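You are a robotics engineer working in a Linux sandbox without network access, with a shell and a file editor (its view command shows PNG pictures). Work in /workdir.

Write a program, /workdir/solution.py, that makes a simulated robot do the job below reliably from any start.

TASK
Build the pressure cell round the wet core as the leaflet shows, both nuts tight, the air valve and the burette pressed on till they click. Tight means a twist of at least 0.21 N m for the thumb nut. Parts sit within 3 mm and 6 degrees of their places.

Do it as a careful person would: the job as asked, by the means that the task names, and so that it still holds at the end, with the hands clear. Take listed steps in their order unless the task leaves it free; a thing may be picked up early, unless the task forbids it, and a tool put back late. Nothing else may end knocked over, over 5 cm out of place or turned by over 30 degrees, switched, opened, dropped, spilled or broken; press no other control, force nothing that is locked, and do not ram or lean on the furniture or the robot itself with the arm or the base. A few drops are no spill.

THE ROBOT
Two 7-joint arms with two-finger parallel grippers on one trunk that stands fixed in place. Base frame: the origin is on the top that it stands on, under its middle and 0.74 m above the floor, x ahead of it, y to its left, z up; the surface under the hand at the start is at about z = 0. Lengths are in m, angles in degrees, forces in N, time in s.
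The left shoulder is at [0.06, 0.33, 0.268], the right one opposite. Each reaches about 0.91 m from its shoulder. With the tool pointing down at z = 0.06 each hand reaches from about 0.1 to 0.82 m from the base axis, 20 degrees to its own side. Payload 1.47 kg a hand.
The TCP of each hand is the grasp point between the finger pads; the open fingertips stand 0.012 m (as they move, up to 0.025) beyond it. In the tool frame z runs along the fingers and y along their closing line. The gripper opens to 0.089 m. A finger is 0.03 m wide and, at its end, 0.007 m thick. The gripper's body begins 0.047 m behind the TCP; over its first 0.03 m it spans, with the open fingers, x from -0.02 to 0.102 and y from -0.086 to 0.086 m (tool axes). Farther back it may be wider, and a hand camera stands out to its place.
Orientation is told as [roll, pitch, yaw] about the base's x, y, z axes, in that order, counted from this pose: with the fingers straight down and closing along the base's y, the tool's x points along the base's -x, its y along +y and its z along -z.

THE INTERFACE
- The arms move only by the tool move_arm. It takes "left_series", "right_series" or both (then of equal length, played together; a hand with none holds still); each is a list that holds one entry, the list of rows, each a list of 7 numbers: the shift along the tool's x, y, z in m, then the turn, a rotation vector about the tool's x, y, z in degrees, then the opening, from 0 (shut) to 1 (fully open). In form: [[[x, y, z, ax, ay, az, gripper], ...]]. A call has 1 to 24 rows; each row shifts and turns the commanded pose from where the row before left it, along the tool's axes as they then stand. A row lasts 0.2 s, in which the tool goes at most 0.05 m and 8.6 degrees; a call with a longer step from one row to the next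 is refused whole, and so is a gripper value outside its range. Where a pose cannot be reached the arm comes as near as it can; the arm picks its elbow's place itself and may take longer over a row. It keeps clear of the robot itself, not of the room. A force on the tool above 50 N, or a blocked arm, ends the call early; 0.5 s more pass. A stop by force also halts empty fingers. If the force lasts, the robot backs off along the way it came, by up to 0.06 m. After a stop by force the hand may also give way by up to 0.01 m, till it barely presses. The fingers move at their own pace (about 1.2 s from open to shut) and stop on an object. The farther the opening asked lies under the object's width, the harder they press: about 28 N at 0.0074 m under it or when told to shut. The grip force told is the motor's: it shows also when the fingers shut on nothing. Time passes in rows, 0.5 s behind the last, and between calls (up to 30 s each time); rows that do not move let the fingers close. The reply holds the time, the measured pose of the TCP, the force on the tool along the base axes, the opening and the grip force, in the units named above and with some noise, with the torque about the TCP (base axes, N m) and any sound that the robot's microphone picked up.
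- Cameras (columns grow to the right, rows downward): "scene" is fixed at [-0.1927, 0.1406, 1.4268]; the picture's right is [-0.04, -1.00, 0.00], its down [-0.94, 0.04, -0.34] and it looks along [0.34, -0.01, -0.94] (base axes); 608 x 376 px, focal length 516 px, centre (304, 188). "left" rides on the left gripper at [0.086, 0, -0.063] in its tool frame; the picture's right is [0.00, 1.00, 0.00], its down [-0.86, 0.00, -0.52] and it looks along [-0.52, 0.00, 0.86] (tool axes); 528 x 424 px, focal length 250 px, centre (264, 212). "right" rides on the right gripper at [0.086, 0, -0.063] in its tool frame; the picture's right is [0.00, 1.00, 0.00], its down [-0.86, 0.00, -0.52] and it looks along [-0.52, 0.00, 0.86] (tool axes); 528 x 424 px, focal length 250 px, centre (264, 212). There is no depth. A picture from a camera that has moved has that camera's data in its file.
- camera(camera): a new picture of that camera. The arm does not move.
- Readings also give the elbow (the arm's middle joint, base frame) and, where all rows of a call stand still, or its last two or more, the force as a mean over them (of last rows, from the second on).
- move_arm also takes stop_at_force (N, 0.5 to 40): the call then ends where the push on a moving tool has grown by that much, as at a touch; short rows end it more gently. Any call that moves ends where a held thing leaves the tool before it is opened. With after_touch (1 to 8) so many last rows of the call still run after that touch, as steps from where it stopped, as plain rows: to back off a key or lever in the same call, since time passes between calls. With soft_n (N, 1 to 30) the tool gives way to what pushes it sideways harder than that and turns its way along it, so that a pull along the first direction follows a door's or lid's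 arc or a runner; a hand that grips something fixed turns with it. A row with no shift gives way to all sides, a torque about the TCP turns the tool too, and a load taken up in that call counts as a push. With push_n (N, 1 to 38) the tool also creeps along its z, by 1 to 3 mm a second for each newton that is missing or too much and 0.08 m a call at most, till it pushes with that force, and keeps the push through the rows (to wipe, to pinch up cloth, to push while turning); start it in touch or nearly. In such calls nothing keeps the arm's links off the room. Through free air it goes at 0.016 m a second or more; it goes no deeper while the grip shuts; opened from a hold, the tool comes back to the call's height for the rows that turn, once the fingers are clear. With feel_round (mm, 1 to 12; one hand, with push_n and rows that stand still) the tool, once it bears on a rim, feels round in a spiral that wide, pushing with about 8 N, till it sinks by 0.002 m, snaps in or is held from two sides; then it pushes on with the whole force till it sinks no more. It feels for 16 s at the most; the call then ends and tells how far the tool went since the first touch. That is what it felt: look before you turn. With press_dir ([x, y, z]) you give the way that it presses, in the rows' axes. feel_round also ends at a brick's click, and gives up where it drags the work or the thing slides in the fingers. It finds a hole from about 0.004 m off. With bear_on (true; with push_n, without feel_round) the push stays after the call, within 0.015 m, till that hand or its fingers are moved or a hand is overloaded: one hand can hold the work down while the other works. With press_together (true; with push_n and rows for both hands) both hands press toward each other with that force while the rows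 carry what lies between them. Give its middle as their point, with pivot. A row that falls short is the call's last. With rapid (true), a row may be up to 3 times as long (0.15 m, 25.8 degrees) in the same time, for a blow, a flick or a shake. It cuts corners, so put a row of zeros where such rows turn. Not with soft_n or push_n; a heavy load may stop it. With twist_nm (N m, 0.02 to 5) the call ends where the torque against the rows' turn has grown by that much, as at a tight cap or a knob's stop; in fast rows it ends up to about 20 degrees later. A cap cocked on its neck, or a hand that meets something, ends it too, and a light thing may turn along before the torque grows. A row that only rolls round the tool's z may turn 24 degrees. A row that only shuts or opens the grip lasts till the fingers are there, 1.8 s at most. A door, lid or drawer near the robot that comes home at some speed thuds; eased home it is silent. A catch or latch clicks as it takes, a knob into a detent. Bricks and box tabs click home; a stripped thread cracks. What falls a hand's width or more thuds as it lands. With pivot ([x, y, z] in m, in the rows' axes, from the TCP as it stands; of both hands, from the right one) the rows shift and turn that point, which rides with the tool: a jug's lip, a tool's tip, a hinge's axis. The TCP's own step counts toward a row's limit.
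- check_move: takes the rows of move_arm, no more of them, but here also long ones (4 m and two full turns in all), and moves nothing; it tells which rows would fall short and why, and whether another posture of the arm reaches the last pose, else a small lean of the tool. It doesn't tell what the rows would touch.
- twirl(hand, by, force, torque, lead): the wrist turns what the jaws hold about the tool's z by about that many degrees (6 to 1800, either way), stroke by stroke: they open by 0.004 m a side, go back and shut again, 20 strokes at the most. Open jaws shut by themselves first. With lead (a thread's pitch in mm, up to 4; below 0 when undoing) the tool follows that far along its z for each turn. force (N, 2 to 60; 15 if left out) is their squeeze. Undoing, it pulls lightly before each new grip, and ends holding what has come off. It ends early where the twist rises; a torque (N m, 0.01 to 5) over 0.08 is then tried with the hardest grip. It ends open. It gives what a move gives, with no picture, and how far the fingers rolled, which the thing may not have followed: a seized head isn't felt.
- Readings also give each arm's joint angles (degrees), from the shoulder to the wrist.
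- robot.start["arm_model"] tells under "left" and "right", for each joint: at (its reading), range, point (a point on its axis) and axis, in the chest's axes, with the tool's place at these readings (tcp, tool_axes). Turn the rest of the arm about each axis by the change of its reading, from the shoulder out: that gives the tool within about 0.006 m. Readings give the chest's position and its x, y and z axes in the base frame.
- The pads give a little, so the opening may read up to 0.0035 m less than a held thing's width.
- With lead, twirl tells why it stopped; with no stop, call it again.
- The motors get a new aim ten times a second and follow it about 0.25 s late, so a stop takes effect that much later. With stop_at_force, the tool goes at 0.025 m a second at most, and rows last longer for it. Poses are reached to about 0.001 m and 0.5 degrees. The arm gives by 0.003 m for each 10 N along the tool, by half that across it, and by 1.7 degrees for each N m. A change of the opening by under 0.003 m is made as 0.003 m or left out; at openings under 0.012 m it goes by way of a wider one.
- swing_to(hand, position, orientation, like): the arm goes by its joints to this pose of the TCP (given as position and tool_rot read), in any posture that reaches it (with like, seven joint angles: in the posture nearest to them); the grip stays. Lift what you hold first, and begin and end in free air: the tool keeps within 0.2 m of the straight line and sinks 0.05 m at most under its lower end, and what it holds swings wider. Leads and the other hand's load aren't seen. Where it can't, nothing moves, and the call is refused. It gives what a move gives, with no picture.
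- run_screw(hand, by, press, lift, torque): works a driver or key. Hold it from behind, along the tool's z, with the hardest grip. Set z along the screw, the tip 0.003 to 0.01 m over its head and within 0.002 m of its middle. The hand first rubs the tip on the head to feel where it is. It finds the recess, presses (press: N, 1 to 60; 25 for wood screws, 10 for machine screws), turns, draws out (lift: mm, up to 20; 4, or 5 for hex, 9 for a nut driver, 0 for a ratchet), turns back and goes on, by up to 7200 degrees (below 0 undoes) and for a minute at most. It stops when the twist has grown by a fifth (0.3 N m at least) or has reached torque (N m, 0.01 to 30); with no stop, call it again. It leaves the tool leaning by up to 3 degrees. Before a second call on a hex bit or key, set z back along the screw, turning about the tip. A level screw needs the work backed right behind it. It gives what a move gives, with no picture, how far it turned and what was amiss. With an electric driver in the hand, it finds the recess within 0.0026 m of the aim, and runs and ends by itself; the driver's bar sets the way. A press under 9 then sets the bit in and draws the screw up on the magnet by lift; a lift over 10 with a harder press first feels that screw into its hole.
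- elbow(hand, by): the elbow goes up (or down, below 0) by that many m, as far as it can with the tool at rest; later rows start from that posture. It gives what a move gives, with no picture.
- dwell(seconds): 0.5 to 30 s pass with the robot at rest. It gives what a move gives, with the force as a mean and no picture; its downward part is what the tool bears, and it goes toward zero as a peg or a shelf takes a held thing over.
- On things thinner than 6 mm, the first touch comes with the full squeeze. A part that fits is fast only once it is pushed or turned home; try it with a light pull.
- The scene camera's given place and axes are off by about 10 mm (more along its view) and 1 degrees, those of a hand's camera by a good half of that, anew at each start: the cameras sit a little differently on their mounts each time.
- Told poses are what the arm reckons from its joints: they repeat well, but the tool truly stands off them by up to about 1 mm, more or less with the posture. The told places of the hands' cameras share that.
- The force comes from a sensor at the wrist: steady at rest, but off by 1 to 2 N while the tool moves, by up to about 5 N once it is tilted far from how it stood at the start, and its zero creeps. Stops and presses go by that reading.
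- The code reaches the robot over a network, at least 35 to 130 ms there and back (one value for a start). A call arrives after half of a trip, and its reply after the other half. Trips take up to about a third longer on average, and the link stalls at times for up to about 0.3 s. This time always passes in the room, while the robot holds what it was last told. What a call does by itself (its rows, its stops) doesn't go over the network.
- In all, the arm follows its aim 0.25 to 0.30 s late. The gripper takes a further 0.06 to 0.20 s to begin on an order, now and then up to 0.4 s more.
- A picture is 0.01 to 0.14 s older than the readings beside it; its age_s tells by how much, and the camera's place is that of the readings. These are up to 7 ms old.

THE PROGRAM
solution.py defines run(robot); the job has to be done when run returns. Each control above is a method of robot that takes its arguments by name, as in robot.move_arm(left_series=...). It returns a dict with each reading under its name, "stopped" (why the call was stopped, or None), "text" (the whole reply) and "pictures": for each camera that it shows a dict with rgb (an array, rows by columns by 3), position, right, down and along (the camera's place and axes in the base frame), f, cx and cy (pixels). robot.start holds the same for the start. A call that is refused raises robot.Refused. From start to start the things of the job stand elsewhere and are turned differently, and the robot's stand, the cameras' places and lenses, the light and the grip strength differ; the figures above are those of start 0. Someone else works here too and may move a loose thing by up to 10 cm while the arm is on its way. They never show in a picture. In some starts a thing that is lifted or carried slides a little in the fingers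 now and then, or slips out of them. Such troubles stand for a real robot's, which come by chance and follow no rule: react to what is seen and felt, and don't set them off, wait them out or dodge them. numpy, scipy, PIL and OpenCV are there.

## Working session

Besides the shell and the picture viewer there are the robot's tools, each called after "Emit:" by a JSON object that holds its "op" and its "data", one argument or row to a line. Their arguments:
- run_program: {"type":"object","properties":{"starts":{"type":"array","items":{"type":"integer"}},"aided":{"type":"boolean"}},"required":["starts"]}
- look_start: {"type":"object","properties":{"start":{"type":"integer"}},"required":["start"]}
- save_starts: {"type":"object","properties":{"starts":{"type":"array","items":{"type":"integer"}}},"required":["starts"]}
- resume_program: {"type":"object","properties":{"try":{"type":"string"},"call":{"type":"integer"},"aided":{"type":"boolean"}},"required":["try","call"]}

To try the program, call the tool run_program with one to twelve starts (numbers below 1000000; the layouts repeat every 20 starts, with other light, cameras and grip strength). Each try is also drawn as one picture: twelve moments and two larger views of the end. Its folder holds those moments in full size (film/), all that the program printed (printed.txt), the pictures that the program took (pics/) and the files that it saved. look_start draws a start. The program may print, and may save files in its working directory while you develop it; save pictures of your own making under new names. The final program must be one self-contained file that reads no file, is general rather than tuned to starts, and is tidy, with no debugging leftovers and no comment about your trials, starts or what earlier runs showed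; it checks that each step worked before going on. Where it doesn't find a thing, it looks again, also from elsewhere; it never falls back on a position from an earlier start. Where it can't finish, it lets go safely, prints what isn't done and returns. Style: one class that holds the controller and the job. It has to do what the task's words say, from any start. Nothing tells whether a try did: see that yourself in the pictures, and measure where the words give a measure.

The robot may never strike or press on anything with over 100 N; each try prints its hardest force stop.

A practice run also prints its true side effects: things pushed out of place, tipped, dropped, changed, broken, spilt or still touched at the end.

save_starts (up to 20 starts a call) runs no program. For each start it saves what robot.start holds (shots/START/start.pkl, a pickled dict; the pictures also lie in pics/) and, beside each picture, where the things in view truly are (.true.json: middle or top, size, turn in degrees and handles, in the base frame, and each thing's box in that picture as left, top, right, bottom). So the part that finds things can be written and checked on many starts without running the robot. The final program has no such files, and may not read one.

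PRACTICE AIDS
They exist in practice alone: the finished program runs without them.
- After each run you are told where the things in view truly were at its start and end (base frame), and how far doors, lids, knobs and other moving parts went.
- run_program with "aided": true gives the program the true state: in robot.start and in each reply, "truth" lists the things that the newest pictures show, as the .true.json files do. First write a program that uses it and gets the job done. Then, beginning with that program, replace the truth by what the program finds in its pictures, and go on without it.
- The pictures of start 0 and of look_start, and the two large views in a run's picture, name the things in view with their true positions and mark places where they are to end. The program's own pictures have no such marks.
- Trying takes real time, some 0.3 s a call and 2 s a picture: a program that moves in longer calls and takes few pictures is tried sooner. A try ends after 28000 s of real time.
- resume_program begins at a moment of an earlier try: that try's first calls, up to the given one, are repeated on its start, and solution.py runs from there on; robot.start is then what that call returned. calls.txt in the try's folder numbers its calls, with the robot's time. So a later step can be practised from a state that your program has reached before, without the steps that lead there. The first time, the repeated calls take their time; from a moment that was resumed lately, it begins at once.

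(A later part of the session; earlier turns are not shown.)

View /workdir/v/m.png

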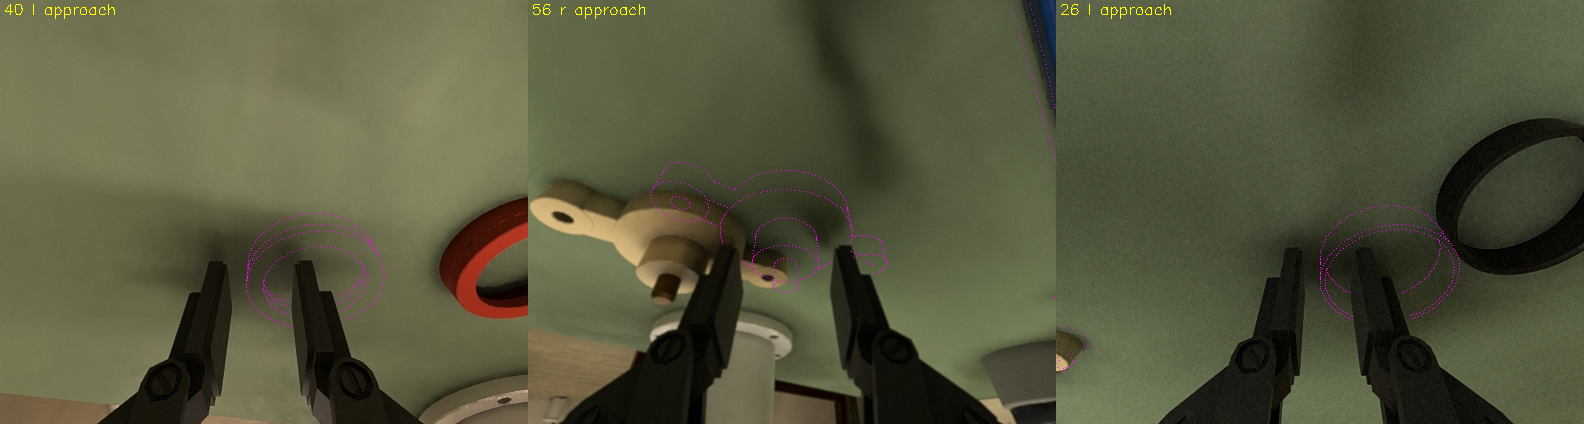

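```bash
cd /workdir/src; ls; wc -l *.py; cat mk.sh; cat a_head.py d_init.py
```

```text
a_head.py
an.py
b_geom.py
c_move.py
cal.pkl
d_init.py
dev.py
e_plan.py
ed.py
f_see.py
fake.py
g_find.py
h_job.py
mk.sh
o1.txt
o2.txt
old
ov.py
room40.pkl
room41.pkl
room42.pkl
room43.pkl
room44.pkl
room45.pkl
room46.pkl
room47.pkl
room48.pkl
room49.pkl
room51.pkl
room52.pkl
room53.pkl
room54.pkl
room55.pkl
room56.pkl
room57.pkl
room58.pkl
room59.pkl
t10.py
t11.py
t12.py
t13.py
t14.py
t15.py
t16.py
t17.py
t18.py
t19.py
t2.py
t20.py
t21.py
t22.py
t23.py
t24.py
t25.py
t26.py
t27.py
t28.py
t29.py
t3.py
t30.py
t31.py
t4.py
t5.py
t5lib.py
t6.py
t7.py
t8.py
t9.py
tones.pkl
tr.sh
x_collect.py
x_dev.py
x_exp.py
x_surv.py
z_run.py
   149 a_head.py
    24 an.py
   191 b_geom.py
   176 c_move.py
    41 d_init.py
    64 dev.py
   107 e_plan.py
     8 ed.py
   149 f_see.py
    25 fake.py
   245 g_find.py
   256 h_job.py
     9 ov.py
    23 t10.py
    24 t11.py
    15 t12.py
    21 t13.py
    30 t14.py
    20 t15.py
    23 t16.py
     8 t17.py
    15 t18.py
    19 t19.py
    11 t2.py
    15 t20.py
    13 t21.py
    18 t22.py
    24 t23.py
    17 t24.py
    13 t25.py
    23 t26.py
     8 t27.py
    12 t28.py
    13 t29.py
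    16 t3.py
    16 t30.py
    19 t31.py
    26 t4.py
    16 t5.py
    10 t5lib.py
    17 t6.py
    15 t7.py
    42 t8.py
    25 t9.py
    68 x_collect.py
    84 x_dev.py
    17 x_exp.py
     4 x_surv.py
     4 z_run.py
  2188 total
cd /workdir/src; cat a_head.py d_init.py b_geom.py c_move.py e_plan.py f_see.py g_find.py h_job.py "$@" > ../solution.py; python -m py_compile ../solution.py; rm -rf ../__pycache__
"""Builds the pressure cell round the wet core, in the order of the leaflet.

Poses are 4x4 matrices in the base frame. A shape is a list of solids in its
own frame, and a body is a (pose, shape) pair. The same shapes serve to find
things in pictures and to keep the arms clear of them.
"""
from collections import namedtuple
from dataclasses import make_dataclass
from itertools import chain, product
from operator import itemgetter
from types import SimpleNamespace

import cv2
import numpy as np
from scipy.sparse.csgraph import dijkstra
from scipy.spatial.transform import Rotation

Solid = namedtuple("Solid", "middle half bore paint")

# A pixel carries one bit for each paint that it may show. The ranges are those of
# its lightness, redness and blueness, as logarithms against the green table.
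TABLE, PAPER, BLUE, GREY, TAN, CREAM, BRASS, YELLOW, RED, BLACK, SOIL, STEEL, ANY = (1 << bit for bit in range(13))
TONES = {PAPER: ((-0.3, 2), (0.08, 0.22), (0.06, 0.24)), BLUE: ((-3, 2), (-2, 0.12), (0.38, 3)),
         GREY: ((-1.5, 0.6), (0, 0.15), (0.1, 0.32)), TAN: ((-1.1, 0.5), (0.25, 0.42), (-0.34, -0.08)),
         CREAM: ((-0.8, 2), (0.13, 0.31), (-0.22, 0.1)), BRASS: ((-2, 2), (0.05, 0.55), (-3, -0.28)),
         RED: ((-3, 1), (0.68, 3), (-0.6, 0.3)), BLACK: ((-4, -0.65), (-0.2, 0.22), (-0.35, 0.3)),
         SOIL: ((-2, -0.3), (0.42, 0.7), (-0.55, -0.1)), STEEL: ((-1.4, 2), (0.05, 0.3), (-0.28, 0.32)),
         YELLOW: ((-1.2, 1), (0.15, 0.45), (-3, -0.4))}
CELL = 0.004
GROUND = np.stack(np.meshgrid(np.arange(-0.2, 1.0, CELL), np.arange(-0.6, 0.8, CELL), 0), -1)[:, :, 0]


def box(x0, x1, y0, y1, z0, z1, paint=ANY):
    low, high = np.array([x0, y0, z0], float), np.array([x1, y1, z1], float)
    return Solid((low + high) / 2, abs(high - low) / 2, None, paint)


def tube(radius, z0, z1, paint=ANY, bore=0.0, x=0.0):
    return box(x - radius, x + radius, -radius, radius, z0, z1, paint)._replace(bore=bore)


def pose(x=0.0, y=0.0, z=0.0, yaw=0.0, pitch=0.0, roll=0.0):
    result = np.eye(4)
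    result[:3, :3] = Rotation.from_euler("xyz", [roll, pitch, yaw], degrees=True).as_matrix()
    result[:3, 3] = x, y, z
    return result


def nudge(step):
    """The pose of a shift and a rotation vector."""
    result = np.eye(4)
    result[:3, :3] = Rotation.from_rotvec(step[3:]).as_matrix()
    result[:3, 3] = step[:3]
    return result


def carry(frame, points):
    return points @ np.swapaxes(frame[..., :3, :3], -1, -2) + frame[..., None, :3, 3]


def length(vectors):
    return np.linalg.norm(vectors, axis=-1)


def extent(shape):
    return max(length(solid.middle) + length(solid.half) for solid in shape)


def height(shape):
    return max(solid.middle[2] + solid.half[2] for solid in shape)


def heading(vector):
    return np.degrees(np.arctan2(vector[1], vector[0]))


def wrap(degrees):
    return (degrees + 180) % 360 - 180


def about(point, change):
    """A change of pose, taken about a point in the room's axes."""
    return pose(*point) @ change @ pose(*-point)


inverse, first = np.linalg.inv, itemgetter(0)

HANDS = ("left", "right")
DOWN = pose(pitch=180)
FULL_OPENING = 0.0889
YAWS = range(0, 360, 15)
ARM_BALLS = 27
STUD_X, STUD_TOP, PORT_X = 0.0475, 0.127, 0.106
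THREAD_MM, FREE_RUN, TIGHT = 1.0, 1900, 0.3

REST = np.array([0.0, -52, 0, 107, 0, 125, 0])
SURVEY = (("right", 0.42, 0.08, 70), ("right", 0.13, -0.14, 170), ("left", 0.55, 0.28, -60),
          ("left", 0.28, 0.48, -120), ("left", 0.2, 0.15, -150))
WIDER_SURVEY = (("left", 0.72, 0.3, 0), ("left", 0.55, 0.55, 30), ("right", 0.3, -0.2, 100),
                ("right", 0.05, -0.12, 150), ("left", 0.1, 0.15, -120), ("right", 0.45, 0.1, 0))

FOOT = [tube(0.066, 0, 0.02), box(-0.125, -0.04, -0.055, 0.055, 0, 0.055)]
POST = [tube(0.046, 0, 0.04), box(-0.04, 0.04, -0.03, 0.03, 0.04, 0.085),
        box(-0.125, 0.055, -0.026, 0.026, 0.085, 0.115), box(-0.02, 0.016, -0.017, 0.017, 0.115, 1.2)]
BASE = [box(-0.075, 0.1357, -0.05, 0.05, 0, 0.008, BLUE),
        box(-0.063, 0.063, -0.0385, 0.0385, 0.008, 0.034, GREY), tube(0.0284, 0.0338, 0.034, GREY),
        tube(0.013, 0.008, 0.027, x=PORT_X), tube(0.003, 0.027, 0.038, x=PORT_X),
        tube(0.003, 0.034, STUD_TOP, x=STUD_X), tube(0.003, 0.034, STUD_TOP, x=-STUD_X),
        box(-0.098, -0.075, -0.012, 0.012, 0, 0.0045), box(0.1357, 0.1587, -0.012, 0.012, 0, 0.0045)]
SHEET = [box(-0.21, 0.21, 0, 0.3, -0.002, 0, PAPER)]
SHEET_LEAN, SHEET_FOLD = pose(roll=62), pose(y=0.3, roll=-141)

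# pinch: the height on the axis that the pads take; low: how far over the part's lowest point the fingertips
# stay; width and wide: the opening on it and round it; wall: how far off the axis a ring is taken;
# final: whether the part can go onto its seat in this hold, or only be shifted.
Hold = namedtuple("Hold", "pinch low width wide wall final", defaults=(0, True))
# yaw: the side from which the tool comes; tilt: its lean about the closing line; aside: its shift along the pads.
Style = namedtuple("Style", "hold yaw tilt aside", defaults=(0, 0))
# seats: (x, z) of its foot on the base; lead: how far over its seat it meets what it goes into or onto.
Kind = make_dataclass("Kind", "name shape hold seats lead".split(), eq=False)

DISC = Kind("porous disc", [tube(0.0268, 0, 0.0105, TAN)], Hold(0.008, 0.0055, 0.053, 0.067), [(0, 0.030)], 0.004)
SLEEVE = Kind("seal sleeve", [tube(0.030, 0, 0.0145, BLACK, 0.0278)],
              Hold(0.012, 0.0085, 0.007, 0.022, 0.0266), [(0, 0.034)], 0.0065)
CORE = Kind("wet core", [tube(0.0267, 0, 0.050, STEEL), tube(0.025, 0.0499, 0.0503, SOIL)],
            Hold(0.036, 0.024, 0.053, 0.067), [(0, 0.041)], 0.0075)
COLLAR = Kind("seal collar", [tube(0.030, 0.0085, 0.013, RED, 0.0225), tube(0.030, 0, 0.0085, RED, 0.028)],
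              Hold(0.011, 0.009, 0.013, 0.028, 0.0234), [(0, 0.0825)], 0.0085)
HEAD = Kind("cell head", [tube(0.030, 0, 0.012, CREAM), tube(0.014, 0.012, 0.026, CREAM),
                          tube(0.0048, 0.026, 0.036), box(-0.04, 0.04, -0.0065, 0.0065, 0.0004, 0.0116, CREAM),
                          *(tube(0.011, 0, 0.012, CREAM, 0.0036, x) for x in (STUD_X, -STUD_X))],
            Hold(0.02, 0.014, 0.028, 0.042), [(0, 0.096)], 0.031)
SPACER = Kind("spacer", [tube(0.010, 0, 0.0098, STEEL, 0.0036)],
              Hold(0.007, 0.002, 0.020, 0.034), [(STUD_X, 0.108), (-STUD_X, 0.108)], 0.019)
NUT = Kind("thumb nut", [tube(0.014, 0.005, 0.016, BRASS, 0.0032), tube(0.007, 0, 0.005, BRASS, 0.0032)],
           Hold(0.010, 0.003, 0.027, 0.041), [(STUD_X, 0.124), (-STUD_X, 0.124)], 0.003)
VALVE = Kind("air valve", [tube(0.011, 0, 0.028, BLUE), tube(0.006, 0.028, 0.033, BRASS),
                           tube(0.0034, 0.033, 0.045, BRASS)], Hold(0.024, 0.008, 0.022, 0.036), [(0, 0.122)], 0.01)
BURETTE = Kind("burette", [tube(0.013, 0, 0.02, BRASS), tube(0.0087, 0.02, 0.12), tube(0.012, 0.12, 0.128, YELLOW)],
               Hold(0.085, 0.068, 0.017, 0.04), [(PORT_X, 0.028)], 0.01)
VALVE_BY_ENDS = Hold(0.0225, 0.002, 0.045, 0.057, final=False)
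SHALLOW = (DISC, SLEEVE, COLLAR)
KINDS = (DISC, SLEEVE, CORE, COLLAR, HEAD, SPACER, NUT, VALVE, BURETTE)
CLICKING = (VALVE, BURETTE)
SEARCH_ORDER = (HEAD, CORE, DISC, COLLAR, SLEEVE, VALVE, BURETTE, NUT, SPACER)


class Unfinished(Exception):
    """A step that could not be done."""


class CellBuilder:
    """The controller and the job."""

    def __init__(self, robot):
        self.robot, self.reply = robot, robot.start
        self.chest = np.array(robot.start["chest position"], float)
        self.arms = {}
        for hand, side in zip(HANDS, (1, -1)):
            model = robot.start["arm_model"][hand]
            self.arms[hand] = SimpleNamespace(
                model=model, side=side, shoulder=self.chest + model["point"][1], aim=self.tool(hand),
                opening=min(self.width(hand), FULL_OPENING), load=None, parked=False,
                mount=inverse(self.tool(hand)) @ self.camera_pose(robot.start["pictures"][hand]))
        self.overview = self.make_view("scene", robot.start["pictures"]["scene"])
        self.base = self.leaflet = None
        self.table = np.ones(GROUND.shape[:2], bool)
        self.floor, self.clicked = 0.28, False
        self.walls, self.views = [], []
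        self.parts = [SimpleNamespace(kind=kind, shape=kind.shape, hold=kind.hold, pose=None, last=None, grasp=None,
                                      reach=None, fallen=False, askew=False, seated=False)
                      for kind in SEARCH_ORDER for _ in kind.seats]

    @staticmethod
    def camera_pose(picture):
        result = pose(*picture["position"])
        axes = np.transpose([picture["right"], picture["down"], picture["along"]])
        result[:3, :3] = Rotation.from_matrix(axes).as_matrix()
        return result

    def bodies(self, without=()):
        """What stands on the table, as far as it is known."""
        result = [(part.pose, part.shape) for part in self.parts
                  if part.pose is not None and part.grasp is None and not any(part is skipped for skipped in without)]
        result += [(np.eye(4), POST)] + [(pose(*arm.shoulder[:2]), FOOT) for arm in self.arms.values()]
        if self.base is not None:
            result.append((self.base, BASE))
        if self.leaflet is not None:
            result += [(self.leaflet, SHEET), (self.leaflet @ SHEET_FOLD, SHEET)]
        return result
```

```bash
cd /workdir/src; cat h_job.py
```

```text
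    # ------------------------------------------------------------ handling

    def holds(self, hand, part):
        return abs(self.width(hand) - part.hold.width) < 0.003 + 0.05 * part.hold.width

    def in_reach(self, hand, goal):
        series = [np.array(self.rows_to(hand, goal, 0.02), float).tolist()]
        return "fall short" not in self.robot.check_move(**{hand + "_series": series})["text"]

    def close_in(self, hand, part, style):
        """Lowers the open fingers round a part, measuring it on the way; False where that comes to nothing."""
        planned, views = part.pose, []
        for lift in (0.06, 0, 0):
            views.append(self.look(hand))
            self.recheck(views[-1])
            if part.pose is None:
                return False
            if self.measure(part, views[-2:], (7, 5, 3, 2)) < 0.25 or length((part.pose - planned)[:3, 3]) > 0.012:
                self.lose(part, planned)
                return False
            tool = self.grasp_pose(part, style)
            if lift and not self.in_reach(hand, tool):
                return False
            tool = pose(z=lift) @ tool
            self.move(hand, tool, 0.03 if lift else 0.005, force=8 * (lift == 0), rest=2 * (lift > 0))
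            if length((self.tool(hand) - tool)[:3, 3]) > 0.002:
                return False
        return True

    def approach(self, hand, part, style, posture):
        """Brings the open fingers round a part; where that fails, the hand stays clear of it."""
        part.hold = style.hold
        above = self.above(self.grasp_pose(part, style), part.hold)
        if not self.travel(hand, posture, above):
            return False
        self.grip(hand, part.hold.wide)
        if self.close_in(hand, part, style):
            return True
        self.move(hand, pose(z=max(above[2, 3] - self.tool(hand)[2, 3], 0)) @ self.arms[hand].aim)
        return False

    def pick(self, hand, part, style, posture):
        """Takes a part and lifts it; False where that comes to nothing."""
        if not self.approach(hand, part, style, posture):
            return False
        self.grip(hand, 0)
        if self.holds(hand, part):
            self.measure(part, [self.look(hand)], (7, 5, 3, 2, 2))
            part.grasp, self.arms[hand].load, self.views = inverse(self.tool(hand)) @ part.pose, part, []
        else:
            self.grip(hand, part.hold.wide)
            self.lose(part, part.pose, fallen=True)
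        self.rise(hand, part.hold)
        return part.grasp is not None

    def look_at_load(self, hand):
        """Takes a picture and measures in it how the held part sits in the fingers."""
        part, view = self.arms[hand].load, self.look(hand)
        held = view.frame @ part.grasp
        pivot = view.frame @ pose(*(part.grasp @ pose(z=part.hold.pinch))[:3, 3])
        spin, others = 0.02 * (part.kind is HEAD), self.bodies()
        slid, share = self.fit(held, part.shape, [view], [0.002, 0.0005, 0, 0, 0, spin], (9, 6, 4, 3, 2), others, pivot)
        if length((slid - held)[:3, 3] @ view.frame[:3, :3:2]) > 0.0007 or share < 0.3:
            slid = self.fit(held, part.shape, [view], [0.002, 0.0004, 0.003, 0.003, 0.06, spin],
                            (12, 9, 6, 4, 3, 2), others, pivot)[0]
        part.grasp = inverse(view.frame) @ slid
        view.fingers.append((slid, part.shape))
        return view

    def proud(self, hand, goal):
        """How far the held part stands over its goal."""
        return (self.tool(hand) @ self.arms[hand].load.grasp - goal)[2, 3]

    def push_down(self, hand, way, force):
        return self.move(hand, pose(z=-way) @ self.arms[hand].aim, 0.002, force)

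    def feel_round(self, hand, force):
        arm = self.arms[hand]
        self.play(hand, [[0] * 7] * 2, push_n=force, feel_round=3, press_dir=(-arm.aim[2, :3]).tolist())
        arm.aim = self.tool(hand)

    def insert(self, hand, part, goal):
        """Lowers the held part onto its seat; returns the seat as it was measured, or None."""
        kind, views, place = part.kind, [self.look_at_load(hand)], inverse(self.base) @ goal
        near = 0.012 if kind is SPACER else 0.0045 if kind in CLICKING else min(0.0025, kind.lead / 2)
        for _ in range(3):
            self.move(hand, pose(z=kind.lead + 0.006) @ goal @ inverse(part.grasp), 0.03, rest=2)
            if not self.holds(hand, part):
                return None
            views = [views[0], self.look_at_load(hand)]
            goal = self.fit(self.base, BASE, views, [0.002, 0.002, 0.001, 0.001, 0.001, 0.005], (6, 4, 3, 2, 2),
                            self.bodies(), pose(*goal[:3, 3]))[0] @ place
            tool = goal @ inverse(part.grasp)
            offset = self.settle(hand, pose(z=kind.lead + 0.003) @ tool)
            self.move(hand, pose(z=-0.004) @ offset @ tool, 0.002, force=4)
            if self.holds(hand, part) and self.proud(hand, goal) > min(near, 0.0045):
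                if self.proud(hand, goal) > kind.lead - 0.003:
                    self.feel_round(hand, 10)
                else:
                    self.push_down(hand, self.proud(hand, goal) + 0.005, 12)
            if not self.holds(hand, part):
                return None
            if self.proud(hand, goal) < near and (kind not in CLICKING or self.press_home(hand)):
                return goal
            self.move(hand, pose(z=kind.lead + 0.006 - self.proud(hand, goal)) @ self.arms[hand].aim, 0.005)
        return None

    def press_home(self, hand):
        """Presses the held part on till it clicks."""
        self.clicked = False
        for force in (12, 18, 24, 30, 36):
            self.push_down(hand, 0.016, force)
            if self.clicked:
                self.push_down(hand, 0.012, force)
                break
        return self.clicked

    def release(self, hand, frame):
        """Lets the held part go where it is, and draws back."""
        arm = self.arms[hand]
        part, arm.load = arm.load, None
        part.pose, part.grasp, part.askew, self.views = frame, None, False, []
        self.grip(hand, part.hold.wide - 0.005)
        self.rise(hand, part.hold)

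    def sits(self, hand, part, goal):
        """Checks in a new picture that a part is in its place on the base."""
        view, part.pose = self.look(hand), goal
        score = self.match([(view, self.uncovered(view, []))], goal, part.shape, 0.002, mounted=True)[0]
        share = self.measure(part, [view], (5, 3, 2))
        return score > 0.2 and share > 0.25 and length((part.pose - goal)[:3, 3]) < 0.003

    def deliver(self, hand, part, seat):
        """Takes the held part to its seat or, failing that, to a clear spot or back."""
        for goals in chain(self.destinations(part, seat), [part.pose[None]]):
            for _, goal, posture in self.placings(hand, part, part.hold, part.grasp, goals)[:9:3]:
                if not self.holds(hand, part):
                    break
                if not self.travel(hand, posture, self.above(goal @ inverse(part.grasp), part.hold)):
                    continue
                if not self.in_reach(hand, goal @ inverse(part.grasp)):
                    continue
                if goal[2, 3] < seat[2, 3] - 0.001 or length((goal - seat)[:2, 3]) > 0.01:
                    self.look_at_load(hand)
                    self.move(hand, pose(z=0.015) @ goal @ inverse(part.grasp), 0.03)
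                    self.push_down(hand, 0.025, 4)
                    if self.holds(hand, part):
                        return self.release(hand, goal)
                    break
                goal = self.insert(hand, part, goal)
                if goal is not None:
                    self.release(hand, goal)
                    part.seated = self.sits(hand, part, goal)
                    return part.seated or self.lose(part, goal, fallen=True)
                self.rise(hand, part.hold)
                break
        if self.holds(hand, part):
            raise Unfinished(f"the {part.kind.name} could not be set down")
        place = self.tool(hand)
        self.release(hand, None)
        self.lose(part, place, fallen=True)

    # ----------------------------------------------------------------- job

    def install(self, kind, place):
        """Puts one part of a kind in its place on the base."""
        shunned, hand = set(), "left"
        for _ in range(10):
            parts = [part for part in self.parts if part.kind is kind and not part.seated]
            self.find_parts(hand, parts)
            part = min(parts, key=lambda part: part.pose is None)
            if part.pose is None:
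                raise Unfinished(f"the {kind.name} was not found")
            hand, style, posture = self.plan(part, self.base @ place, shunned)
            before = part.pose
            if self.pick(hand, part, style, posture):
                self.deliver(hand, part, self.base @ place)
            if part.pose is None or length((part.pose - before)[:3, 3]) > 0.015:
                shunned.clear()
            else:
                shunned |= {(hand, style._replace(yaw=(style.yaw + turn) % 360, tilt=style.tilt + lean))
                            for turn in (-30, -15, 0, 15, 30) for lean in (-5, 0, 5)}
            if part.seated:
                return
        raise Unfinished(f"the {kind.name} would not go into its place")

    def reach_nut(self, nut):
        """Brings a hand's open fingers round a nut on its stud; returns that hand and the posture over it."""
        styles = [Style(NUT.hold, yaw) for yaw in YAWS]
        tools, options = [self.grasp_pose(nut, style) for style in styles], []
        for hand in HANDS:
            merits, postures = self.rate(hand, tools, nut, NUT.hold, NUT.hold.wide)
            bonus = np.maximum(merits, 0).mean() - 0.15 * self.arms[hand].parked
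            ways = [(merit + bonus - abs(posture[6]) / 300, hand, style, posture)
                    for merit, style, posture in zip(merits, styles, postures) if merit > 0]
            options += sorted(ways, key=first, reverse=True)[:6:3]
        for _, hand, style, posture in sorted(options, key=first, reverse=True):
            if self.approach(hand, nut, style, posture):
                return hand, posture, self.grasp_pose(nut, style)
            if nut.pose is None:
                break
        raise Unfinished("a thumb nut could not be reached")

    def twirl(self, nut, degrees):
        """Turns a nut on by up to so many degrees; returns how far the fingers went and whether it is tight."""
        if nut.reach is None:
            hand, posture, tool = self.reach_nut(nut)
        else:
            hand, posture, tool = nut.reach
            if not (self.travel(hand, posture, self.above(tool, NUT.hold))
                    and self.move(hand, pose(z=0.02) @ tool) and self.move(hand, tool, 0.005, force=8)):
                raise Unfinished("a thumb nut could not be reached")
        rolled, stopped = 0, None
        while degrees - rolled > 20 and not stopped:
            self.reply = self.robot.twirl(hand=hand, by=min(degrees - rolled, 1800), force=20, torque=TIGHT, lead=THREAD_MM)
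            rolled, stopped = rolled + abs(self.reply["fingers rolled"]), self.reply["stopped"]
        sunk = pose(z=-rolled / 360 * THREAD_MM / 1000)
        nut.pose, nut.reach = sunk @ nut.pose, (hand, posture, sunk @ tool)
        self.arms[hand].aim = self.tool(hand)
        self.grip(hand, NUT.hold.wide)
        self.rise(hand, NUT.hold)
        return rolled, stopped

    def tighten(self):
        """Runs both nuts down evenly, so that the head stays level, till neither turns any more."""
        nuts = [part for part in self.parts if part.kind is NUT]
        for nut in nuts:
            self.twirl(nut, FREE_RUN)
        for _ in range(8):
            results = [self.twirl(nut, 240) for nut in nuts]
            if all(stopped and rolled < 60 for rolled, stopped in results):
                return
        raise Unfinished("the thumb nuts did not come tight")

    def stand_back(self):
        """Sets down what is still held and draws both arms back."""
        for hand in sorted(HANDS, key=lambda hand: self.arms[hand].parked):
            part = self.arms[hand].load
            if part:
                self.push_down(hand, self.tool(hand)[2, 3], 4)
                self.release(hand, self.tool(hand) @ part.grasp)
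            self.park(hand)

    def build(self):
        steps = [(f"fit the {kind.name}", self.install, kind, pose(x, 0, z)) for kind in KINDS for x, z in kind.seats]
        steps.insert(-len(CLICKING), ("tighten the thumb nuts", self.tighten))
        steps.insert(0, ("find the base", self.learn_room))
        try:
            while steps:
                _, action, *arguments = steps[0]
                action(*arguments)
                steps.pop(0)
        except (Unfinished, self.robot.Refused) as trouble:
            print(f"Stopped: {trouble}. Not done: {', '.join(step[0] for step in steps)}.")
        self.stand_back()
```

```bash
cd /workdir/src; cat b_geom.py c_move.py
```

```text
    # ------------------------------------------------------------ geometry

    @staticmethod
    def distance(points, bodies):
        """Signed distance from each point to the nearest of the bodies."""
        nearest = np.full(points.shape[:-1], 1.0)
        for frame, shape in bodies:
            local = (points - frame[:3, 3]) @ frame[:3, :3]
            near = length(local) < extent(shape) + 0.15
            local, least = local[near], nearest[near]
            for middle, half, bore, _ in shape:
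                out = abs(local - middle)
                if bore is None:
                    out -= half
                else:
                    radius = length(out[:, :2])
                    side = np.maximum(radius - half[0], bore - radius if bore else -1)
                    out = np.stack([side, out[:, 2] - half[2]], -1)
                least = np.minimum(least, length(np.maximum(out, 0)) + np.minimum(out.max(-1), 0))
            nearest[near] = least
        return nearest

    @staticmethod
    def trace(eye, rays, bodies, grow=0.0):
        """After how many lengths each ray from the eye meets a body, grown by so much, and the paint there."""
        depths, paints = np.full(len(rays), np.inf), np.zeros(len(rays), np.uint16)
        units = rays / length(rays)[:, None]
        for frame, shape in bodies:
            origin = (eye - frame[:3, 3]) @ frame[:3, :3]
            passing = origin @ origin - (units @ (frame[:3, 3] - eye)) ** 2
            near = np.flatnonzero(passing < (extent(shape) + abs(grow)) ** 2)
            ray = rays[near] @ frame[:3, :3] + 1e-12
            flat = (ray[:, :2] ** 2).sum(1)
            for middle, half, bore, paint in shape if len(near) else ():
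                start = origin - middle
                a, b = (-half - grow - start) / ray, (half + grow - start) / ray
                enter, leave = np.maximum(np.minimum(a, b).max(1), 0), np.maximum(a, b).min(1)
                if bore is not None:
                    closest = -(ray[:, :2] @ start[:2]) / flat
                    miss = start[:2] @ start[:2] - closest ** 2 * flat
                    outer, inner = (np.sqrt(np.maximum(r * r - miss, 0) / flat)
                                    for r in (half[0] + grow, max(bore - grow, 0) if bore else 0))
                    enter, leave = np.maximum(enter, closest - outer), np.minimum(leave, closest + outer)
                    enter = np.where(abs(enter - closest) < inner, closest + inner, enter)
                hit = (enter < leave) & (enter < depths[near]) & (half.min() + grow > 0)
                depths[near[hit]], paints[near[hit]] = enter[hit], paint
        return depths, paints

    @staticmethod
    def balls(shape):
        """Rows of (x, y, z, radius) that roughly fill a shape."""
        rows = []
        for middle, half, bore, _ in shape:
            radius = half.min()
            spans = [np.linspace(radius - h, h - radius, int(np.ceil(1.2 * (h / radius - 1))) + 1) for h in half]
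            rows += [[*(middle + at), radius] for at in product(*spans)
                     if bore is None or np.hypot(*at[:2]) <= half[0] - radius + 0.002]
        return np.array(rows)

    @staticmethod
    def fingertip(opening):
        """How far the fingertips stand beyond the TCP."""
        return np.sqrt(0.055 ** 2 - (opening / 2 - 0.009) ** 2) - 0.03

    def finger_shape(self, opening):
        pad, tip = opening / 2, self.fingertip(opening)
        return [solid for side in (-1, 1) for solid in (
            box(-0.015, 0.015, side * pad, side * (pad + 0.007), tip - 0.016, tip),
            box(-0.015, 0.015, side * pad, side * (pad + 0.0135), tip - 0.055, tip - 0.014),
            box(-0.016, 0.016, side * (pad + 0.006), side * (pad + 0.028), tip - 0.07, tip - 0.042),
            box(-0.016, 0.016, side * (pad + 0.012), side * (pad + 0.045), -0.085, -0.042))]

    def hand_shape(self, hand, opening):
        x, y, z = self.arms[hand].mount[:3, 3]
        return self.finger_shape(opening) + [
            box(-0.023, 0.023, -0.052, 0.052, -0.1, -0.047), box(-0.038, 0.038, -0.04, 0.04, -0.17, -0.085),
            box(-0.058, -0.03, -0.019, 0.019, -0.122, -0.08), box(0.03, x, -0.012, 0.012, -0.14, -0.1),
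            box(x - 0.025, x + 0.025, y - 0.025, y + 0.025, z - 0.045, z + 0.012)]

    # ---------------------------------------------------------- kinematics

    def forward(self, hand, joints):
        """Tool poses, joint axes and points on these axes for rows of joint angles."""
        model = self.arms[hand].model
        turn = np.tile(np.eye(3), (len(joints), 1, 1))
        shift = np.tile(self.chest, (len(joints), 1))
        axes, points = [], []
        for axis, point, angle in zip(model["axis"], model["point"], np.radians(joints - model["at"]).T):
            axes.append(turn @ axis)
            points.append(turn @ point + shift)
            turn = Rotation.from_rotvec(axes[-1] * angle[:, None]).as_matrix() @ turn
            shift = points[-1] - turn @ point
        tool = np.tile(np.eye(4), (len(joints), 1, 1))
        tool[:, :3, :3] = turn @ np.transpose(model["tool_axes"])
        tool[:, :3, 3] = turn @ model["tcp"] + shift
        return tool, np.stack(axes, 1), np.stack(points, 1)

    def postures(self, hand, goals, seeds=None):
        """Joint angles with the elbow up for each tool pose; NaN where there are none."""
        arm, goals = self.arms[hand], np.array(goals)
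        low, high = np.transpose(arm.model["range"])
        result = np.full((len(goals), 7), np.nan)
        for forearm in (0, 70, -70) if seeds is None else (None,):
            todo = np.isnan(result[:, 0]) & ((not forearm) | (goals[:, 2, 2] > -0.99))
            goal = goals[todo]
            if not len(goal):
                continue
            if seeds is None:
                wrist = goal[:, :3, 3] - 0.25 * goal[:, :3, 2] - arm.shoulder
                joints = np.tile([0.0, 0, 0, 110, forearm, 70, 0], (len(goal), 1))
                joints[:, 0] = -arm.side * heading(wrist.T)
                twist = np.swapaxes(self.forward(hand, joints)[0], 1, 2)[:, :3, :3] @ goal[:, :3, :3]
                joints[:, 6] = heading(twist[:, :2, 1].T) - 90
                joints[:, 6] *= -arm.side
            else:
                joints = np.nan_to_num(seeds)
            for _ in range(30):
                tool, axes, points = self.forward(hand, joints)
                turn = Rotation.from_matrix(goal[:, :3, :3] @ np.swapaxes(tool[:, :3, :3], 1, 2)).as_rotvec()
                error = np.hstack([goal[:, :3, 3] - tool[:, :3, 3], 0.3 * turn])
                if length(error).max() < 2e-4:
                    break
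                slope = np.concatenate([np.cross(axes, tool[:, None, :3, 3] - points), 0.3 * axes], -1)
                slope[:, 2] = 0
                step = slope @ np.linalg.solve(np.swapaxes(slope, 1, 2) @ slope + 1e-4 * np.eye(6), error[..., None])
                joints += np.degrees(step[..., 0] / np.maximum(abs(step).max(1) / 0.5, 1))
            if seeds is None:
                joints = wrap(joints)
            good = (length(error) < 1e-3) & (joints > low + 4).all(1) & (joints < high - 4).all(1)
            good &= joints[:, 3] > 28
            result[np.flatnonzero(todo)[good]] = joints[good]
        return result

    def arm_balls(self, hand, joints, opening, load=None):
        """Ball middles for each posture, and radii, from the arm's foot out to the fingers and their load."""
        tool, axes, points = self.forward(hand, joints)
        side, along = self.arms[hand].side, tool[:, :3, 2]
        shoulder, elbow, wrist, flange = (points[:, i] for i in (1, 3, 5, 6))
        upper = (points[:, 2] - shoulder) / 0.293
        fore = axes[:, 4] * np.sign((axes[:, 4] * (wrist - elbow)).sum(1))[:, None]
        bulge1, bulge3, bulge5 = -0.07 * side * axes[:, 1], 0.075 * side * axes[:, 3], 0.055 * side * axes[:, 5]
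        links = [(shoulder * [1, 1, 0], shoulder, 6, 0.052),
                 (shoulder + bulge1, shoulder + bulge1 + 0.12 * upper, 3, 0.05),
                 (shoulder + 0.14 * upper, shoulder + 0.24 * upper, 3, 0.05),
                 (elbow, elbow + bulge3, 2, 0.046),
                 (wrist - 0.25 * fore + bulge3, wrist - 0.25 * fore, 2, 0.046),
                 (wrist - 0.2 * fore, wrist - 0.15 * fore, 2, 0.044),
                 (wrist - 0.1 * fore + bulge5, wrist + bulge5, 3, 0.04),
                 (wrist, flange - 0.11 * along, 2, 0.046),
                 (flange - 0.06 * along, flange + 0.06 * along, 4, 0.042)]
        gripper = self.balls(self.hand_shape(hand, opening))
        middles = [np.linspace(a, b, count, axis=1) for a, b, count, _ in links] + [carry(tool, gripper[:, :3])]
        radii = [np.full(count, radius) for _, _, count, radius in links] + [gripper[:, 3]]
        if load:
            filling = self.balls(load[1])
            middles.append(carry(tool @ load[0], filling[:, :3]))
            radii.append(filling[:, 3])
        return np.concatenate(middles, 1), np.concatenate(radii)

    @staticmethod
    def ball_gap(middles, radii, other_middles, other_radii):
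        squares = ((middles ** 2).sum(-1)[..., None] + (other_middles ** 2).sum(-1)[..., None, :]
                   - 2 * middles @ np.swapaxes(other_middles, -1, -2))
        return (np.sqrt(np.maximum(squares, 0)) - radii[:, None] - other_radii).min((-1, -2))

    def clearance(self, hand, joints, opening, load=None, without=(), planning=False, floor=0.0):
        """The least gap to the room, the things and the robot itself in each posture; -1 for none.

        Down at the work, where no floor is given, the fingers' gaps count threefold.
        In planning, the other arm is taken to be parked.
        """
        result = np.full(len(joints), -1.0)
        valid = ~np.isnan(joints).any(1)
        if not valid.any():
            return result
        middles, radii = self.arm_balls(hand, joints[valid], opening, load)
        moving, slim = middles[:, 6:], radii[6:] < 0.009
        gaps = self.distance(moving, self.bodies(without))
        for normal, offset in self.walls:
            gaps = np.minimum(gaps, offset - moving[..., :2] @ normal)
        gaps[:, 6:] = np.minimum(gaps, moving[..., 2] - floor + 0.05 * slim)[:, 6:]
        gaps -= radii[6:]
        gaps[:, slim] *= 1 if floor else 3
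        own = self.ball_gap(middles[:, 18:], radii[18:], middles[:, :12], radii[:12])
        other = self.other(hand)
        posture = REST if planning and not self.arms[other].parked else self.joints(other)
        other_middles, other_radii = self.arm_balls(other, posture[None], self.arms[other].opening)
        foreign = self.ball_gap(middles, radii, other_middles[0], other_radii)
        result[valid] = np.minimum(gaps.min(1), np.minimum(own, foreign - 0.03))
        return result

    # -------------------------------------------------------------- motion

    @staticmethod
    def other(hand):
        return HANDS[hand == "left"]

    def read(self, hand, name):
        return np.array(self.reply[f"{hand}_{name}"], float)

    def tool(self, hand):
        roll, pitch, yaw = self.read(hand, "tool_rot")
        return pose(*self.read(hand, "position"), yaw, pitch, roll) @ DOWN

    def joints(self, hand):
        return self.read(hand, "joint angles")

    def rows_to(self, hand, goal, step, start=None):
        arm = self.arms[hand]
        change = inverse(arm.aim if start is None else start) @ goal
        turn = Rotation.from_matrix(change[:3, :3]).as_rotvec()
        count = int(np.ceil(max(length(change[:3, 3]) / step, np.degrees(length(turn)) / 8, 1)))
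        shifts = Rotation.from_rotvec(-np.outer(np.arange(count) / count, turn)).apply(change[:3, 3] / count)
        return [[*shift, *np.degrees(turn / count), arm.opening / FULL_OPENING] for shift in shifts]

    def play(self, hand, rows, **options):
        """Runs rows and returns why they were stopped, or None."""
        for at in range(0, len(rows), 24):
            series = [np.array(rows[at:at + 24], float).tolist()]
            self.reply = self.robot.move_arm(**{hand + "_series": series}, **options)
            self.clicked |= any(word in str(self.reply.get("heard")) for word in ("snap", "click"))
            if self.reply["stopped"]:
                break
        return self.reply["stopped"]

    def move(self, hand, goal, step=0.04, force=None, rest=0):
        """Takes the tool straight to a pose; True if it got there, False if it was stopped."""
        arm = self.arms[hand]
        rows = self.rows_to(hand, goal, step) + [[0] * 6 + [arm.opening / FULL_OPENING]] * rest
        stopped = self.play(hand, rows, **({"stop_at_force": force} if force else {}))
        reached, way = self.tool(hand), goal[:3, 3] - arm.aim[:3, 3]
        if stopped and "row's line" in self.reply["text"] and length(way) > 1e-4:
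            goal = pose(*way * ((reached - goal)[:3, 3] @ way) / (way @ way)) @ goal
        elif stopped:
            goal = reached
        astray = length((reached - goal)[:3, 3]) > 0.005 or abs(reached - goal).max() > 0.04
        arm.aim = reached if astray else goal
        return not (stopped or astray)

    def settle(self, hand, goal):
        """Takes the tool to a pose and works off what it falls short; returns how far its aim is off."""
        offset = np.zeros(3)
        for _ in range(3):
            self.move(hand, pose(*offset) @ goal, rest=1)
            error = (goal - self.tool(hand))[:3, 3]
            if not 0.0002 < length(error[:2]) < 0.003:
                break
            offset += 0.8 * error
        return pose(*(self.arms[hand].aim - self.tool(hand))[:3, 3])

    def rise(self, hand, hold):
        self.move(hand, self.above(self.arms[hand].aim, hold))

    def grip(self, hand, opening):
        """Sets the fingers and returns the opening that they come to."""
        arm = self.arms[hand]
        arm.opening = float(np.clip(opening, 0, FULL_OPENING))
        if self.play(hand, [[0] * 6 + [arm.opening / FULL_OPENING]]):
            arm.aim = self.tool(hand)
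        return self.width(hand)

    def width(self, hand):
        return float(self.read(hand, "gripper_width"))

    def swing(self, hand, joints, goal=None):
        goal = self.forward(hand, joints[None])[0][0] if goal is None else goal
        angles = Rotation.from_matrix((goal @ DOWN)[:3, :3]).as_euler("xyz", degrees=True)
        try:
            self.reply = self.robot.swing_to(hand=hand, position=goal[:3, 3].tolist(), orientation=angles.tolist(),
                                             like=joints.tolist())
        except self.robot.Refused:
            return False
        arrived = not self.reply["stopped"] and length((self.tool(hand) - goal)[:3, 3]) < 0.005
        self.arms[hand].aim = goal if arrived else self.tool(hand)
        return arrived

    def vias(self, hand, ends):
        """Postures by which the arm might get from one posture to another."""
        tools = self.forward(hand, ends)[0]
        raised = self.postures(hand, [pose(z=z) @ tool for z in (0.08, 0.17) for tool in tools], np.tile(ends, (2, 1)))
        folded = [[bearing, shoulder, 0, elbow, 0, 180 - shoulder - elbow, roll]
                  for bearing in np.linspace(*ends[:, 0], 3) for roll in np.linspace(*ends[:, 6], 3)
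                  for shoulder, elbow in ((-35, 120), (-10, 95), (5, 70))]
        scatter = np.random.default_rng(0).uniform([-15, -45, -40, -20, -70], [15, 10, 10, 20, 70], (120, 5))
        strewn = np.linspace(*ends, len(scatter))
        strewn[:, [0, 1, 3, 5, 6]] += scatter
        strewn[:, 5] -= scatter[:, 1] + scatter[:, 2]
        vias, (low, high) = np.vstack([raised, folded, strewn]), np.transpose(self.arms[hand].model["range"])
        return vias[((vias > low + 4) & (vias < high - 4)).all(1)]

    def routes(self, hand, end):
        """Yields lists of postures that lead to the end through free air, the short ones first."""
        arm, start = self.arms[hand], self.joints(hand)
        load, known = arm.load and (arm.load.grasp, arm.load.shape), {}

        def gaps(joints):
            return self.clearance(hand, joints, self.width(hand), load, floor=self.floor)

        def free(i, j, margin):
            """Whether a swing keeps this margin, or nearly what the nearer of its ends has."""
            if (i, j) not in known:
                known[i, j] = gaps(np.linspace(nodes[i], nodes[j], int(abs(nodes[j] - nodes[i]).max() / 5) + 3))
            return known[i, j].min() > min(margin, known[i, j][[0, -1]].min() - 0.003)

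        nodes = np.array([start, end])
        if free(0, 1, 0.025):
            yield [end]
        nodes = np.vstack([nodes, self.vias(hand, nodes)])
        nodes = nodes[(gaps(nodes) > 0.015) | (np.arange(len(nodes)) < 2)]
        for margin in (0.025, 0.008):
            costs = length(nodes[:, None] - nodes) + 60
            for _ in range(300):
                onward, path = dijkstra(costs, indices=1, return_predecessors=True)[1], [0]
                if onward[0] < 0:
                    break
                while path[-1] != 1:
                    path.append(onward[path[-1]])
                legs = sorted(zip(path, path[1:]), key=lambda leg: leg not in known)
                blocked = next((leg for leg in legs if not free(*leg, margin)), None)
                if blocked is None:
                    yield list(nodes[path[1:]])
                i, j = blocked or legs[0]
                costs[i, j] = costs[j, i] = np.inf

    def swing_along(self, hand, joints, goal=None):
        """Swings the arm to a posture through free air; False where no way is found or the arm is stopped."""
        for _, route in zip(range(3), self.routes(hand, joints)):
            before, vias = self.joints(hand), []
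            for start, end in zip([before] + route, route):
                vias += list(np.linspace(start, end, int(abs(end - start)[0] / 70) + 2)[1:])
            if all(self.swing(hand, via) for via in vias[:-1]) and self.swing(hand, joints, goal):
                return True
            if abs(self.joints(hand) - before).max() > 1:
                break
        return False

    def park(self, hand):
        """Draws an arm back over its own foot."""
        arm = self.arms[hand]
        if not arm.parked:
            rests = np.array([[bearing, *REST[1:6], roll] for bearing in range(-45, 46, 15)
                              for roll in (self.joints(hand)[6], -130, 0, 130)])
            merits = np.minimum(self.clearance(hand, rests, arm.opening, planning=True), 0.08)
            merits -= 2e-4 * abs(rests[:, 0]) + 3e-5 * abs(rests[:, 6] - self.joints(hand)[6])
            arm.parked = any(self.swing_along(hand, rests[best]) for best in np.argsort(-merits)[:3])
        return arm.parked

    def travel(self, hand, joints, goal):
        """Parks the other arm and swings this one to a tool pose, in the given posture."""
        if not self.park(self.other(hand)) and not self.arms[hand].load and self.park(hand):
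            self.park(self.other(hand))
        self.arms[hand].parked = False
        return self.swing_along(hand, joints, goal)

    def look_at(self, hand, target, distance, bearing, slant):
        """Takes a picture of a point from about this side; None where no such place is free."""
        goals = [pose(*target, bearing + turn, -lean) @ DOWN @ pose(z=-distance - back, yaw=90)
                 @ inverse(self.arms[hand].mount)
                 for turn in (0, 20, -20, 45, -45, 80, -80, 130, -130, 180)
                 for back in (0, 0.06) for lean in (slant, 25, 40)]
        joints = self.postures(hand, goals)
        gaps = self.clearance(hand, joints, self.arms[hand].opening, planning=True, floor=self.floor)
        for best in np.flatnonzero(gaps > 0.03)[:12:4]:
            if self.travel(hand, joints[best], goals[best]):
                return self.look(hand)
        return None
```

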